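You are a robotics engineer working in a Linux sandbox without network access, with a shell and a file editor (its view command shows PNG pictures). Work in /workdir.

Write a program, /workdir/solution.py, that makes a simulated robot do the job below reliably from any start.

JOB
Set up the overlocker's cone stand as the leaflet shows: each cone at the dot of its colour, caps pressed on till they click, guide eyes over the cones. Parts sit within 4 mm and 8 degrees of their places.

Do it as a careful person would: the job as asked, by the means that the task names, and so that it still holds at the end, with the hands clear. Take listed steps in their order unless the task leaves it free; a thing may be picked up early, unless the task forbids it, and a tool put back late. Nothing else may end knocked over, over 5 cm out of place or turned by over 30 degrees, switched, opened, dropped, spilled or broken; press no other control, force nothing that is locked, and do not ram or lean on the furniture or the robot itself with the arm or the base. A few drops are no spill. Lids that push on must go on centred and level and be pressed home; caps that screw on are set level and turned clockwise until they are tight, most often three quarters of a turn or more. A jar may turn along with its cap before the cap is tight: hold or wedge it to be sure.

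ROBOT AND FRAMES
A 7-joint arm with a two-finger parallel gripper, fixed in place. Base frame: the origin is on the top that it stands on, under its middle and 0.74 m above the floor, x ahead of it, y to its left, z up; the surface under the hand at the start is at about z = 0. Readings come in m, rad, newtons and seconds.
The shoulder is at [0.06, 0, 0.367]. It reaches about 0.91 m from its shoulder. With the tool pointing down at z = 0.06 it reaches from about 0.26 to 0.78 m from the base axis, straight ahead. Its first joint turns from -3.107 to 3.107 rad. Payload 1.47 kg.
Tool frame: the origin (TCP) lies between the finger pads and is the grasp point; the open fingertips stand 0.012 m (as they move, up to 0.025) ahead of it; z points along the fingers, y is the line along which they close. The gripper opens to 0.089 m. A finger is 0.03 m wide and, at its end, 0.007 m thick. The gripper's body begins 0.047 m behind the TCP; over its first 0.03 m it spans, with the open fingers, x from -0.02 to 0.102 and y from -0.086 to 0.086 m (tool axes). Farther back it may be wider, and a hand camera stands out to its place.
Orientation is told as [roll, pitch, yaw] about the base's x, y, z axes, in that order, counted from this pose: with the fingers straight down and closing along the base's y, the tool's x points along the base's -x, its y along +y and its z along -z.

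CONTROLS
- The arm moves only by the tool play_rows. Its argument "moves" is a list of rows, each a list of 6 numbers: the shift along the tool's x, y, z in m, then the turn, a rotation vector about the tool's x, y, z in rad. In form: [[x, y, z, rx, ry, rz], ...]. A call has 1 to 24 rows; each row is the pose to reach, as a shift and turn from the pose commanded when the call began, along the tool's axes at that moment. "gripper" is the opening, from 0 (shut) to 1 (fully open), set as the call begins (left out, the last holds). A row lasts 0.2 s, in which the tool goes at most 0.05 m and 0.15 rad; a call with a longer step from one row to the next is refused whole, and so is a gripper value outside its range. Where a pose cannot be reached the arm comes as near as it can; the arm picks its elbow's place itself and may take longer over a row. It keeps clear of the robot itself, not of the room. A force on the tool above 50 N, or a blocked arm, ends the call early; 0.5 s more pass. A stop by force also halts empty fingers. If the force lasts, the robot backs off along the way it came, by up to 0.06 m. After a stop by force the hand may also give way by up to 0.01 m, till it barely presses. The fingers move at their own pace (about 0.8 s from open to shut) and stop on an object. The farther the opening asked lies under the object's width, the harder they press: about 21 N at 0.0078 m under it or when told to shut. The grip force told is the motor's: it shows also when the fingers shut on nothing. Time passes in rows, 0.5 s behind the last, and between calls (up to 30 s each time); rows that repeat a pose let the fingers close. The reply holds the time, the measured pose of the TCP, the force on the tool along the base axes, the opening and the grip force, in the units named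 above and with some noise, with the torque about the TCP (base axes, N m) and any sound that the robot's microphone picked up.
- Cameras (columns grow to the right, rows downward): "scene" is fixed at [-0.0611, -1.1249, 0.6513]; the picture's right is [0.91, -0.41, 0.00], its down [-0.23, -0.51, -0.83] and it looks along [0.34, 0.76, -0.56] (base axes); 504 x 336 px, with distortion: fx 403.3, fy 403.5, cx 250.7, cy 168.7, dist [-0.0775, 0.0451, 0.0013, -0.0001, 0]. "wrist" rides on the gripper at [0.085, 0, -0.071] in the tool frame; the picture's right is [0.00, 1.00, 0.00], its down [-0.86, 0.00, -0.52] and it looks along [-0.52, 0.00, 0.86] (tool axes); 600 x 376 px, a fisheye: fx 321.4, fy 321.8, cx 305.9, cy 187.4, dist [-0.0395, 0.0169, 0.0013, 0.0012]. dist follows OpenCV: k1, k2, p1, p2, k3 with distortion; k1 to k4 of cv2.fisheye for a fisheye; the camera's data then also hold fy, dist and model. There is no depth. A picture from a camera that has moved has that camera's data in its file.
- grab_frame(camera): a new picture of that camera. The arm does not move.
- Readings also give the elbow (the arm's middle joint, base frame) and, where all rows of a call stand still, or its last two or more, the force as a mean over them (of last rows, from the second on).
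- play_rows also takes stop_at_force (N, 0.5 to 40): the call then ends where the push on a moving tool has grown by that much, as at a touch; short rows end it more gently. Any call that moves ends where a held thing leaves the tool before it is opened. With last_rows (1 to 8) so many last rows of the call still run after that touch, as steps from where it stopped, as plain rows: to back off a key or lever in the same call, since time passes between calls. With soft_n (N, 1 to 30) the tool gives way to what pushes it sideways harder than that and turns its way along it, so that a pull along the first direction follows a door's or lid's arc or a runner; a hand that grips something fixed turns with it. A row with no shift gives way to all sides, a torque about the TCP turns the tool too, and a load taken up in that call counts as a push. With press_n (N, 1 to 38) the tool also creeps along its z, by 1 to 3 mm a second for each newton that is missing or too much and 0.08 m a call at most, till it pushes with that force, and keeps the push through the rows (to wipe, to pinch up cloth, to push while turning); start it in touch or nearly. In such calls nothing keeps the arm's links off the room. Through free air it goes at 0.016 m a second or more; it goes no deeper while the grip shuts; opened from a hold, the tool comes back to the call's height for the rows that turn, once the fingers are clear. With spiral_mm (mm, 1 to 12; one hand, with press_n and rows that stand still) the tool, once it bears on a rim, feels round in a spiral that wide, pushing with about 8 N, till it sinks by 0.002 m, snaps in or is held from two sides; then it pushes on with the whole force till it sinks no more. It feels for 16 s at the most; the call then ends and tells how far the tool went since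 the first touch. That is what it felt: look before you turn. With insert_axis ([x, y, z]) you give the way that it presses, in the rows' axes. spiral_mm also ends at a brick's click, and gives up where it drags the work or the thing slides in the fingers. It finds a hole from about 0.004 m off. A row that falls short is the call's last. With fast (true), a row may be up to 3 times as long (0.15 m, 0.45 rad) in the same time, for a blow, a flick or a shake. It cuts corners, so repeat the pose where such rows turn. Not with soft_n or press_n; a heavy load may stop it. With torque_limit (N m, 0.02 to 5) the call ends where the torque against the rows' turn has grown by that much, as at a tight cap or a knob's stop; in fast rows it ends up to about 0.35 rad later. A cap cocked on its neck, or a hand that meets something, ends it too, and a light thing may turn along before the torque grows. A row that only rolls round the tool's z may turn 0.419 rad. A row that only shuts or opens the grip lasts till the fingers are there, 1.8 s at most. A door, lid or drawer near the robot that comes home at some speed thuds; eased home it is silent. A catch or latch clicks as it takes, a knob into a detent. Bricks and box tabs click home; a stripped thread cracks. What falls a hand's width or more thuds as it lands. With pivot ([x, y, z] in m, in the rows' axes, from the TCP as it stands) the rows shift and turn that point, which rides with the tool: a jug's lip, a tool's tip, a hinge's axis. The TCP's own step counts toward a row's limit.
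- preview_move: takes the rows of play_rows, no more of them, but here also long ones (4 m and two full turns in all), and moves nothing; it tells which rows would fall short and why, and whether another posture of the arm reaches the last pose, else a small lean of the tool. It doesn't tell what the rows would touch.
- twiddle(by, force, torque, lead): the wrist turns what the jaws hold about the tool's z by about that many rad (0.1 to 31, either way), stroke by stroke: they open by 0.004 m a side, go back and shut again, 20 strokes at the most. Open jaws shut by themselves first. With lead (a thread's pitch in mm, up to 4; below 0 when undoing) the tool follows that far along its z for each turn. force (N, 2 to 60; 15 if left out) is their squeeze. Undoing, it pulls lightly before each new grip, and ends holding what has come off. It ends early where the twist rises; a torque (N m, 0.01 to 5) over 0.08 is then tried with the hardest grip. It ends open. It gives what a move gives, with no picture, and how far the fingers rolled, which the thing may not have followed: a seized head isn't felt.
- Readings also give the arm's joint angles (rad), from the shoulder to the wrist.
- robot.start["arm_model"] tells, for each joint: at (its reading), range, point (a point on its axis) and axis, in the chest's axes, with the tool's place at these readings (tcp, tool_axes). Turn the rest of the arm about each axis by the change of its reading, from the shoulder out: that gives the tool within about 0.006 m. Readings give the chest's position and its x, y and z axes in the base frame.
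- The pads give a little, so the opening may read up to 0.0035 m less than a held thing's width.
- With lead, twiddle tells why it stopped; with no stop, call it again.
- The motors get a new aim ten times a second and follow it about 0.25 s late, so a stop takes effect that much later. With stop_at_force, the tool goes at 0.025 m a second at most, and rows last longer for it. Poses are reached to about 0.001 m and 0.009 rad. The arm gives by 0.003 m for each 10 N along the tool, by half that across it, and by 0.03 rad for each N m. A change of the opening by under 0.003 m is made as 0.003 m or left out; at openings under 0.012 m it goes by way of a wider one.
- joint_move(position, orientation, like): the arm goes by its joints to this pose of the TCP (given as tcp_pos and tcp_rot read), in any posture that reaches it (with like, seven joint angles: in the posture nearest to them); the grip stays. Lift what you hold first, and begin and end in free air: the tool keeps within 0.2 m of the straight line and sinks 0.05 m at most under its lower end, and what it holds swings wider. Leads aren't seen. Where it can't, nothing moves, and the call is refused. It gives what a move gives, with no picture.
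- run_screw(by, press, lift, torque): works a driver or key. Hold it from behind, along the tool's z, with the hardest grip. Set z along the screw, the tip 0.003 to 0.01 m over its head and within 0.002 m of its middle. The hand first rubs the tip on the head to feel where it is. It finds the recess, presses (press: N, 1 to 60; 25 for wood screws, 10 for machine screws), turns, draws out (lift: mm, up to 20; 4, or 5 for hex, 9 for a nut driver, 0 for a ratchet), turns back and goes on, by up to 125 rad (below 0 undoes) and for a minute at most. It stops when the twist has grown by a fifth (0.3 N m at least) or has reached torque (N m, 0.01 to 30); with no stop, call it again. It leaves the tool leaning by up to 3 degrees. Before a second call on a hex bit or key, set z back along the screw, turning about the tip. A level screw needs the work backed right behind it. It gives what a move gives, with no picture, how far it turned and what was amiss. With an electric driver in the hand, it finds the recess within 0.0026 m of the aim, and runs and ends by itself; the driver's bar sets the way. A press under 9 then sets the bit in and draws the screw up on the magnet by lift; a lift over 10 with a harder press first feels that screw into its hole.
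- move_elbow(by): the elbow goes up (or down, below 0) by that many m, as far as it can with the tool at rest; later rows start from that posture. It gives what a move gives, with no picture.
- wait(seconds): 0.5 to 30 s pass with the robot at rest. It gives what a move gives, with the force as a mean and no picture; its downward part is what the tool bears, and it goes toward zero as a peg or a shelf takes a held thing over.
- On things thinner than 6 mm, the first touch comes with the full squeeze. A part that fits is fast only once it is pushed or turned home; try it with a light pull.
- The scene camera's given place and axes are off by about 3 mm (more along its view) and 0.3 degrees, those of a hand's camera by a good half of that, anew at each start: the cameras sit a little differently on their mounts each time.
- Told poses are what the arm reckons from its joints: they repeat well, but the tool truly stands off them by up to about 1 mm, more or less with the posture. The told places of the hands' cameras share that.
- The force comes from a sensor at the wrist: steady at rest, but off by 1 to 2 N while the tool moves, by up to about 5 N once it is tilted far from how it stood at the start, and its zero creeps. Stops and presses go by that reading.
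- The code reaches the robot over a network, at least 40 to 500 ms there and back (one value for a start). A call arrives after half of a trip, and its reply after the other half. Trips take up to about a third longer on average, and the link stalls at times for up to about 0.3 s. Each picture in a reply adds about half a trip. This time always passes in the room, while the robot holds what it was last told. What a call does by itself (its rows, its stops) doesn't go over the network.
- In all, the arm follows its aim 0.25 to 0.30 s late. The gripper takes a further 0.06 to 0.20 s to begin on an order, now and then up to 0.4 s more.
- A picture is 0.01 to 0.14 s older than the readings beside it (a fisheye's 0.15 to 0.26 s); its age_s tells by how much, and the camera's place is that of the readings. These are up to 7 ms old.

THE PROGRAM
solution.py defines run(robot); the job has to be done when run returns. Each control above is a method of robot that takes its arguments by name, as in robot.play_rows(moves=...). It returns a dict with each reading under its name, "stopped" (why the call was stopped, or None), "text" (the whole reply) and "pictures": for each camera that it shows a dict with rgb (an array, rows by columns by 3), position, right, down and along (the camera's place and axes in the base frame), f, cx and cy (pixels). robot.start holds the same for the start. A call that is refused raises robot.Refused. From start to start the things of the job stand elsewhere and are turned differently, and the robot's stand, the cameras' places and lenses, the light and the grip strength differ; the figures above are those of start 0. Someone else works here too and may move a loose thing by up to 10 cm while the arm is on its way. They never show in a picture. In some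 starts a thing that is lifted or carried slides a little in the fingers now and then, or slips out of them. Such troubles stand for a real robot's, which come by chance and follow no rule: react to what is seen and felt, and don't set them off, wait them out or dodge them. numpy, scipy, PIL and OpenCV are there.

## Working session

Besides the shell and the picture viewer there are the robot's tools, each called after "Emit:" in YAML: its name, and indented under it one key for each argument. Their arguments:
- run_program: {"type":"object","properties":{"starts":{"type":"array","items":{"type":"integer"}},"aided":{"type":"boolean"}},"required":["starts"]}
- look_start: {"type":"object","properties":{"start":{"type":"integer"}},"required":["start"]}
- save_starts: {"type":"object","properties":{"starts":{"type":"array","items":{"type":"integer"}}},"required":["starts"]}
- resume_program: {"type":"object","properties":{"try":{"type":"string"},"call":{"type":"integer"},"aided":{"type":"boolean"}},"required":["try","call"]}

Start 0 reads:
t: 0.0
tcp_pos: [0.1883, -0.4926, 0.3444]
tcp_rot: [0.002, 0.0, -0.002]
contact_force: [0.0, 0.0, 0.0]
moment: [0.0, 0.0, 0.0]
width: 0.0888
grip_force: 0.0
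joint angles: [-1.283, 0.122, -0.035, 1.843, 0.003, 1.18, 1.824]
elbow: [0.0831, -0.0852, 0.652]
chest position: [0.0001, -0.0002, 0.367]
chest axes: [[1.0, -0.0002, 0.0], [0.0002, 1.0, 0.0], [0.0, 0.0, 1.0]]
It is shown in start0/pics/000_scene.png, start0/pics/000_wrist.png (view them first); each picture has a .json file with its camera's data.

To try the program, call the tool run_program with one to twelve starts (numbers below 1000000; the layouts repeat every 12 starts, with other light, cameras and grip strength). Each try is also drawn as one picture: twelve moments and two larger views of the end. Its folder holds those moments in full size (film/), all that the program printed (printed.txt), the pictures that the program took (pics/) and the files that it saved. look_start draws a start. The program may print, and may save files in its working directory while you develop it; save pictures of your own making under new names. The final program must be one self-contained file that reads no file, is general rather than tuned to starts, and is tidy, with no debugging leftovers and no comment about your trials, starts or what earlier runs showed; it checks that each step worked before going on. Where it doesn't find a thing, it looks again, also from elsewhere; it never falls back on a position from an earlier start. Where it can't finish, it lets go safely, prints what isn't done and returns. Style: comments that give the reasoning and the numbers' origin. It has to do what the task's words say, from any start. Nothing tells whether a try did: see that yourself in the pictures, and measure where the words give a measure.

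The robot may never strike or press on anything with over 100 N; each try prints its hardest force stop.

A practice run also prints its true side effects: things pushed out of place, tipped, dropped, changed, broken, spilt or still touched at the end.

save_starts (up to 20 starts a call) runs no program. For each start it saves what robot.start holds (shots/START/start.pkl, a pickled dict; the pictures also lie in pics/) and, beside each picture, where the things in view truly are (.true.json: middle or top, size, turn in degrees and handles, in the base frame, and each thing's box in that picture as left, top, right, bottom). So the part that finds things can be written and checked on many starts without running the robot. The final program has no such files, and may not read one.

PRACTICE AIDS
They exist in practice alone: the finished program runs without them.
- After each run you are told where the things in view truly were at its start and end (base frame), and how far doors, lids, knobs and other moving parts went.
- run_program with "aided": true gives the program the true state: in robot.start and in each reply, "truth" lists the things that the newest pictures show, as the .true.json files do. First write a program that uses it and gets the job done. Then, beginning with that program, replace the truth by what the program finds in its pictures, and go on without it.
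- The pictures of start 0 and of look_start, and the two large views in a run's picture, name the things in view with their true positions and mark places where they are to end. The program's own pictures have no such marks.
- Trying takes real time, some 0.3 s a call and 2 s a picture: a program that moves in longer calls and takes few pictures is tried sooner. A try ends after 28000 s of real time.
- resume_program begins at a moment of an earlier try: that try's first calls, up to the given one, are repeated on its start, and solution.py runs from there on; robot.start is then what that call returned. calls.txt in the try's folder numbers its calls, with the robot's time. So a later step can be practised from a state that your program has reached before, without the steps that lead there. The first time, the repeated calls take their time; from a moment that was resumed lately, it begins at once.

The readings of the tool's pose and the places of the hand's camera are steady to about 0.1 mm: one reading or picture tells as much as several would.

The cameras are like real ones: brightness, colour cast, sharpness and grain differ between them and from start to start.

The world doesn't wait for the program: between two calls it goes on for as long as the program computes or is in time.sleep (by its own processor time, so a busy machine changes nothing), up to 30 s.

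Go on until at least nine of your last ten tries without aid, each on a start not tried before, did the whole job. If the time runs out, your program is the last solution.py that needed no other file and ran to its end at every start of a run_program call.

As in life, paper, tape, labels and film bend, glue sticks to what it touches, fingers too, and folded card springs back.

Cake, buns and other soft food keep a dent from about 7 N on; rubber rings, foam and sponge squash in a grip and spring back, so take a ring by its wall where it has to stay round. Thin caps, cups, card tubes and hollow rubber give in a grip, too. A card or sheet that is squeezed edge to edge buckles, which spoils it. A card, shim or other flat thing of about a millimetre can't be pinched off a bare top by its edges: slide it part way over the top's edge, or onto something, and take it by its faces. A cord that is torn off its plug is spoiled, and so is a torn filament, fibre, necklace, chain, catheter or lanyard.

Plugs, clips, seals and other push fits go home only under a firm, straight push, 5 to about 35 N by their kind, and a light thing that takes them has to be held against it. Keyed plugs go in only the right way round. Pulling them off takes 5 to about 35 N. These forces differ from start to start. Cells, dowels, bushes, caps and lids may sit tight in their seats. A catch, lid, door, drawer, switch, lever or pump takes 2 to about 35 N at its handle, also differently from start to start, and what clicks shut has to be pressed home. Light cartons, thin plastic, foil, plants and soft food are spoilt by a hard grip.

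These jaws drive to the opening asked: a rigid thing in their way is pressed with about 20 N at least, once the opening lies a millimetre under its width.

```bash
cd /workdir; ls -laR . | head -50; cat start0/pics/*.json
```

```text
.:
total 16
drwxr-xr-x  4 agent agent 4096 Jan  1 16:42 .
drwxr-xr-x 22 root  root  4096 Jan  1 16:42 ..
drwxr-xr-x  2 agent agent 4096 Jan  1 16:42 pics
drwxr-xr-x  3 agent agent 4096 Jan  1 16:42 start0

./pics:
total 8
drwxr-xr-x 2 agent agent 4096 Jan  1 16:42 .
drwxr-xr-x 4 agent agent 4096 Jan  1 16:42 ..

./start0:
total 12
drwxr-xr-x 3 agent agent 4096 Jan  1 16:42 .
drwxr-xr-x 4 agent agent 4096 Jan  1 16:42 ..
drwxr-xr-x 2 agent agent 4096 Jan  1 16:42 pics

./start0/pics:
total 516
drwxr-xr-x 2 agent agent   4096 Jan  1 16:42 .
drwxr-xr-x 3 agent agent   4096 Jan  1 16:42 ..
-rw-r--r-- 1 agent agent    278 Jan  1  1970 000_scene.json
-rw-r--r-- 1 agent agent 228460 Jan  1  1970 000_scene.png
-rw-r--r-- 1 agent agent    272 Jan  1  1970 000_wrist.json
-rw-r--r-- 1 agent agent 281695 Jan  1  1970 000_wrist.png
{"position": [-0.0611, -1.1249, 0.6513], "right": [0.914, -0.4058, 0.0], "down": [-0.2253, -0.5075, -0.8317], "along": [0.3375, 0.7601, -0.5552], "f": 403.3, "cx": 250.7, "cy": 168.7, "fy": 403.5, "dist": [-0.0775, 0.0451, 0.0013, -0.0001, 0], "model": "radial", "age_s": 0.075}{"position": [0.1035, -0.4932, 0.4167], "right": [0.0019, 1.0, 0.0007], "down": [0.8564, -0.002, 0.5164], "along": [0.5164, -0.0004, -0.8564], "f": 321.4, "cx": 305.9, "cy": 187.4, "fy": 321.8, "dist": [-0.0395, 0.0169, 0.0013, 0.0012], "model": "fisheye", "age_s": 0.195}
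```

View /workdir/start0/pics/000_scene.png

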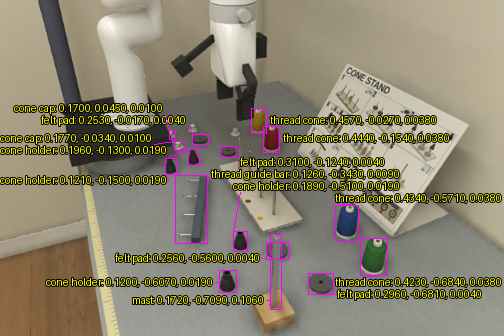

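View /workdir/start0/pics/000_wrist.png

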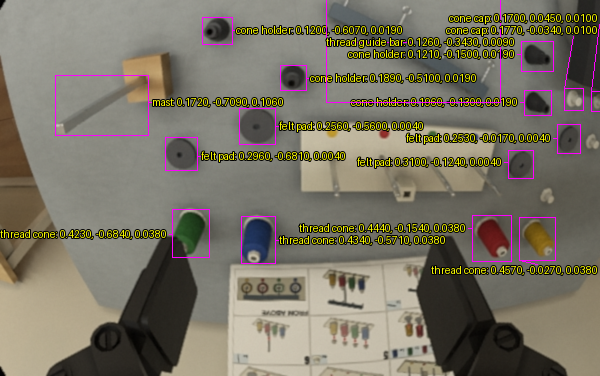

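Emit:
save_starts:
  starts: [0,1,2,3,4,5,6,7,8,9,10,11]

```text
shots/0: start.pkl, pics/000_scene.true.json, pics/000_wrist.true.json
shots/1: start.pkl, pics/000_scene.true.json, pics/000_wrist.true.json
shots/2: start.pkl, pics/000_scene.true.json, pics/000_wrist.true.json
shots/3: start.pkl, pics/000_scene.true.json, pics/000_wrist.true.json
shots/4: start.pkl, pics/000_scene.true.json, pics/000_wrist.true.json
shots/5: start.pkl, pics/000_scene.true.json, pics/000_wrist.true.json
shots/6: start.pkl, pics/000_scene.true.json, pics/000_wrist.true.json
shots/7: start.pkl, pics/000_scene.true.json, pics/000_wrist.true.json
shots/8: start.pkl, pics/000_scene.true.json, pics/000_wrist.true.json
shots/9: start.pkl, pics/000_scene.true.json, pics/000_wrist.true.json
shots/10: start.pkl, pics/000_scene.true.json, pics/000_wrist.true.json
shots/11: start.pkl, pics/000_scene.true.json, pics/000_wrist.true.json
```

```bash
cd /workdir; ls -R shots | head -30; nproc; free -g; python3 -c "import cv2, scipy, numpy, sys; print(cv2.__version__, scipy.__version__, numpy.__version__, sys.version)"; pip list 2>/dev/null
```

```text
shots:
0
1
10
11
2
3
4
5
6
7
8
9

shots/0:
pics
start.pkl

shots/0/pics:
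000_scene.json
000_scene.png
000_scene.true.json
000_wrist.json
000_wrist.png
000_wrist.true.json

shots/1:
pics
start.pkl

2
               total        used        free      shared  buff/cache   available
Mem:               3           0           3           0           0           3
Swap:              0           0           0
4.12.0 1.16.1 2.3.5 3.13.15 (main, Aug  5 2026, 12:25:43) [GCC 15.3.0]
```

```bash
cd /workdir; cat shots/0/pics/000_scene.true.json; echo; cat shots/0/pics/000_wrist.true.json; echo; python3 -c "
import pickle
d=pickle.load(open('shots/0/start.pkl','rb'))
for k,v in d.items():
    if k=='pictures':
        for c,p in v.items():
            print(c,{a:(b if a!='rgb' else b.shape) for a,b in p.items()})
    else: print(k,repr(v))
"
```

```text
{"time_s": 0.0, "things": [{"name": "felt pad", "centre": [0.31, -0.124, 0.004], "size": [0.05, 0.05, 0.008], "yaw": -84.0, "tilt": 0, "foot_top_z": [0.0, 0.008], "box": [220, 146, 236, 157]}, {"name": "cone holder", "centre": [0.196, -0.13, 0.019], "size": [0.033, 0.033, 0.038], "yaw": -74.0, "tilt": 0, "foot_top_z": [0.0, 0.038], "box": [188, 149, 199, 165]}, {"name": "thread cone", "centre": [0.434, -0.571, 0.038], "size": [0.05, 0.05, 0.076], "yaw": -67.0, "tilt": 0, "foot_top_z": [0.0, 0.076], "box": [335, 205, 358, 240]}, {"name": "felt pad", "centre": [0.256, -0.56, 0.004], "size": [0.05, 0.05, 0.008], "yaw": -80.0, "tilt": 0, "foot_top_z": [0.0, 0.008], "box": [266, 242, 288, 259]}, {"name": "cone holder", "centre": [0.189, -0.51, 0.019], "size": [0.033, 0.033, 0.038], "yaw": -78.0, "tilt": 0, "foot_top_z": [0.0, 0.038], "box": [233, 231, 247, 251]}, {"name": "thread cone", "centre": [0.423, -0.684, 0.038], "size": [0.05, 0.05, 0.076], "yaw": -102.0, "tilt": 0, "foot_top_z": [0.0, 0.076], "box":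 [360, 238, 387, 275]}, {"name": "felt pad", "centre": [0.253, -0.017, 0.004], "size": [0.05, 0.05, 0.008], "yaw": -67.0, "tilt": 0, "foot_top_z": [0.0, 0.008], "box": [192, 134, 208, 144]}, {"name": "cone holder", "centre": [0.121, -0.15, 0.019], "size": [0.033, 0.033, 0.038], "yaw": -77.0, "tilt": 0, "foot_top_z": [0.0, 0.038], "box": [165, 158, 176, 174]}, {"name": "thread cone", "centre": [0.444, -0.154, 0.038], "size": [0.05, 0.05, 0.076], "yaw": -120.0, "tilt": 0, "foot_top_z": [0.0, 0.076], "box": [263, 126, 279, 152]}, {"name": "felt pad", "centre": [0.296, -0.681, 0.004], "size": [0.05, 0.05, 0.008], "yaw": -91.0, "tilt": 0, "foot_top_z": [0.0, 0.008], "box": [308, 273, 333, 294]}, {"name": "cone holder", "centre": [0.12, -0.607, 0.019], "size": [0.033, 0.033, 0.038], "yaw": -57.0, "tilt": 0, "foot_top_z": [0.0, 0.038], "box": [219, 270, 236, 292]}, {"name": "thread cone", "centre": [0.457, -0.027, 0.038], "size": [0.05, 0.05, 0.076], "yaw": -72.0, "tilt": 0, "foot_top_z": [0.0, 0.076], "box": [251, 108, 266, 133]}, {"name": "mast", "centre": [0.172, -0.709, 0.106], "size": [0.01, 0.01, 0.2], "yaw": -91.0, "tilt": 0, "foot_top_z": [0.006, 0.206], "box": [270, 234, 281, 309]}, {"name": "thread guide bar", "centre": [0.126, -0.343, 0.009], "size": [0.244, 0.06, 0.018], "yaw": -113.0, "tilt": 0, "foot_top_z": [0.0, 0.018], "box": [175, 175, 207, 243]}, {"name": "cone cap", "centre": [0.177, -0.034, 0.01], "size": [0.03, 0.03, 0.02], "yaw": -94.0, "tilt": 0, "foot_top_z": [0.0, 0.02], "box": [174, 141, 184, 150]}, {"name": "cone cap", "centre": [0.17, 0.045, 0.01], "size": [0.03, 0.03, 0.02], "yaw": -64.0, "tilt": 0, "foot_top_z": [0.0, 0.02], "box": [169, 130, 175, 139]}]}
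{"time_s": 0.0, "things": [{"name": "felt pad", "centre": [0.31, -0.124, 0.004], "size": [0.05, 0.05, 0.008], "yaw": -84.0, "tilt": 0, "foot_top_z": [0.0, 0.008], "box": [508, 150, 533, 178]}, {"name": "cone holder", "centre": [0.196, -0.13, 0.019], "size": [0.033, 0.033, 0.038], "yaw": -74.0, "tilt": 0, "foot_top_z": [0.0, 0.038], "box": [524, 90, 551, 115]}, {"name": "thread cone", "centre": [0.434, -0.571, 0.038], "size": [0.05, 0.05, 0.076], "yaw": -67.0, "tilt": 0, "foot_top_z": [0.0, 0.076], "box": [241, 216, 275, 263]}, {"name": "felt pad", "centre": [0.256, -0.56, 0.004], "size": [0.05, 0.05, 0.008], "yaw": -80.0, "tilt": 0, "foot_top_z": [0.0, 0.008], "box": [239, 108, 275, 144]}, {"name": "cone holder", "centre": [0.189, -0.51, 0.019], "size": [0.033, 0.033, 0.038], "yaw": -78.0, "tilt": 0, "foot_top_z": [0.0, 0.038], "box": [280, 65, 306, 90]}, {"name": "thread cone", "centre": [0.423, -0.684, 0.038], "size": [0.05, 0.05, 0.076], "yaw": -102.0, "tilt": 0, "foot_top_z": [0.0, 0.076], "box": [172, 209, 209, 257]}, {"name": "felt pad", "centre": [0.253, -0.017, 0.004], "size": [0.05, 0.05, 0.008], "yaw": -67.0, "tilt": 0, "foot_top_z": [0.0, 0.008], "box": [557, 124, 580, 153]}, {"name": "cone holder", "centre": [0.121, -0.15, 0.019], "size": [0.033, 0.033, 0.038], "yaw": -77.0, "tilt": 0, "foot_top_z": [0.0, 0.038], "box": [521, 41, 553, 71]}, {"name": "thread cone", "centre": [0.444, -0.154, 0.038], "size": [0.05, 0.05, 0.076], "yaw": -120.0, "tilt": 0, "foot_top_z": [0.0, 0.076], "box": [472, 215, 511, 261]}, {"name": "felt pad", "centre": [0.296, -0.681, 0.004], "size": [0.05, 0.05, 0.008], "yaw": -91.0, "tilt": 0, "foot_top_z": [0.0, 0.008], "box": [165, 137, 197, 170]}, {"name": "cone holder", "centre": [0.12, -0.607, 0.019], "size": [0.033, 0.033, 0.038],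 "yaw": -57.0, "tilt": 0, "foot_top_z": [0.0, 0.038], "box": [202, 17, 232, 44]}, {"name": "thread cone", "centre": [0.457, -0.027, 0.038], "size": [0.05, 0.05, 0.076], "yaw": -72.0, "tilt": 0, "foot_top_z": [0.0, 0.076], "box": [519, 217, 555, 260]}, {"name": "mast", "centre": [0.172, -0.709, 0.106], "size": [0.01, 0.01, 0.2], "yaw": -91.0, "tilt": 0, "foot_top_z": [0.006, 0.206], "box": [55, 75, 148, 135]}, {"name": "thread guide bar", "centre": [0.126, -0.343, 0.009], "size": [0.244, 0.06, 0.018], "yaw": -113.0, "tilt": 0, "foot_top_z": [0.0, 0.018], "box": [326, -21, 500, 102]}, {"name": "cone cap", "centre": [0.177, -0.034, 0.01], "size": [0.03, 0.03, 0.02], "yaw": -94.0, "tilt": 0, "foot_top_z": [0.0, 0.02], "box": [564, 88, 583, 110]}, {"name": "cone cap", "centre": [0.17, 0.045, 0.01], "size": [0.03, 0.03, 0.02], "yaw": -64.0, "tilt": 0, "foot_top_z": [0.0, 0.02], "box": [591, 91, 608, 111]}]}
stopped None
text 't: 0.0\ntcp_pos: [0.1883, -0.4926, 0.3444]\ntcp_rot: [0.002, 0.0, -0.002]\ncontact_force: [0.0, 0.0, 0.0]\nmoment: [0.0, 0.0, 0.0]\nwidth: 0.0888\ngrip_force: 0.0\njoint angles: [-1.283, 0.122, -0.035, 1.843, 0.003, 1.18, 1.824]\nelbow: [0.0831, -0.0852, 0.652]\nchest position: [0.0001, -0.0002, 0.367]\nchest axes: [[1.0, -0.0002, 0.0], [0.0002, 1.0, 0.0], [0.0, 0.0, 1.0]]'
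t 0.0
tcp_pos [0.1883, -0.4926, 0.3444]
tcp_rot [0.002, 0.0, -0.002]
contact_force [0.0, 0.0, 0.0]
moment [0.0, 0.0, 0.0]
width 0.0888
grip_force 0.0
joint angles [-1.283, 0.122, -0.035, 1.843, 0.003, 1.18, 1.824]
elbow [0.0831, -0.0852, 0.652]
chest position [0.0001, -0.0002, 0.367]
chest axes [[1.0, -0.0002, 0.0], [0.0002, 1.0, 0.0], [0.0, 0.0, 1.0]]
scene {'position': array([-0.0611, -1.1249,  0.6513]), 'right': array([ 0.914 , -0.4058,  0.    ]), 'down': array([-0.2253, -0.5075, -0.8317]), 'along': array([ 0.3375,  0.7601, -0.5552]), 'f': 403.3, 'cx': 250.7, 'cy': 168.7, 'fy': 403.5, 'dist': array([-0.0775,  0.0451,  0.0013, -0.0001,  0.    ]), 'model': 'radial', 'age_s': 0.075, 'rgb': (336, 504, 3)}
wrist {'position': array([ 0.1035, -0.4932,  0.4167]), 'right': array([1.9e-03, 1.0e+00, 7.0e-04]), 'down': array([ 0.8564, -0.002 ,  0.5164]), 'along': array([ 5.164e-01, -4.000e-04, -8.564e-01]), 'f': 321.4, 'cx': 305.9, 'cy': 187.4, 'fy': 321.8, 'dist': array([-0.0395,  0.0169,  0.0013,  0.0012]), 'model': 'fisheye', 'age_s': 0.195, 'rgb': (376, 600, 3)}
arm_model {'at': [-1.28229, 0.12147, -0.03508, 1.84324, 0.00436, 1.17932, 1.82335], 'range': [[-3.05433, 3.05433], [-2.02458, 2.05949], [-3.05433, 3.05433], [-0.05236, 3.15905], [-3.05433, 3.05433], [-1.65806, 3.10669], [-3.05433, 3.05433]], 'point': [[0.06, 0.0, 0.0], [0.06, 0.0, 0.0], [0.0701, -0.0341, 0.2909], [0.0832, -0.0845, 0.2845], [0.1697, -0.4195, 0.2246], [0.1697, -0.4195, 0.2246], [0.1886, -0.4929, 0.1275]], 'axis': [[0.0, 0.0, 1.0], [0.9587, 0.2845, 0.0], [0.0345, -0.1162, 0.9926], [0.968, 0.2509, -0.0043], [0.2301, -0.8943, -0.3837], [0.9684, 0.2493, -0.0003], [-0.0008, 0.0022, -1.0]], 'slides': [False, False, False, False, False, False, False], 'tcp': [0.1885, -0.4926, -0.0223], 'tool_axes': [[-1.0, 0.0007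, 0.0008], [0.0007, 1.0, 0.0022], [-0.0008, 0.0022, -1.0]]}
```

```bash
cd /workdir; mkdir -p dev; python3 -c "
import cv2, numpy as np
for c in ['scene','wrist']:
    im=cv2.imread(f'shots/0/pics/000_{c}.png')
    cv2.imwrite(f'dev/{c}0.png',cv2.resize(im,None,fx=3,fy=3,interpolation=cv2.INTER_CUBIC))
    ims=[cv2.imread(f'shots/{i}/pics/000_{c}.png') for i in range(12)]
    cv2.imwrite(f'dev/{c}_all.png',np.vstack([np.hstack(ims[i*3:i*3+3]) for i in range(4)]))
"
```

```text
(no output)
```

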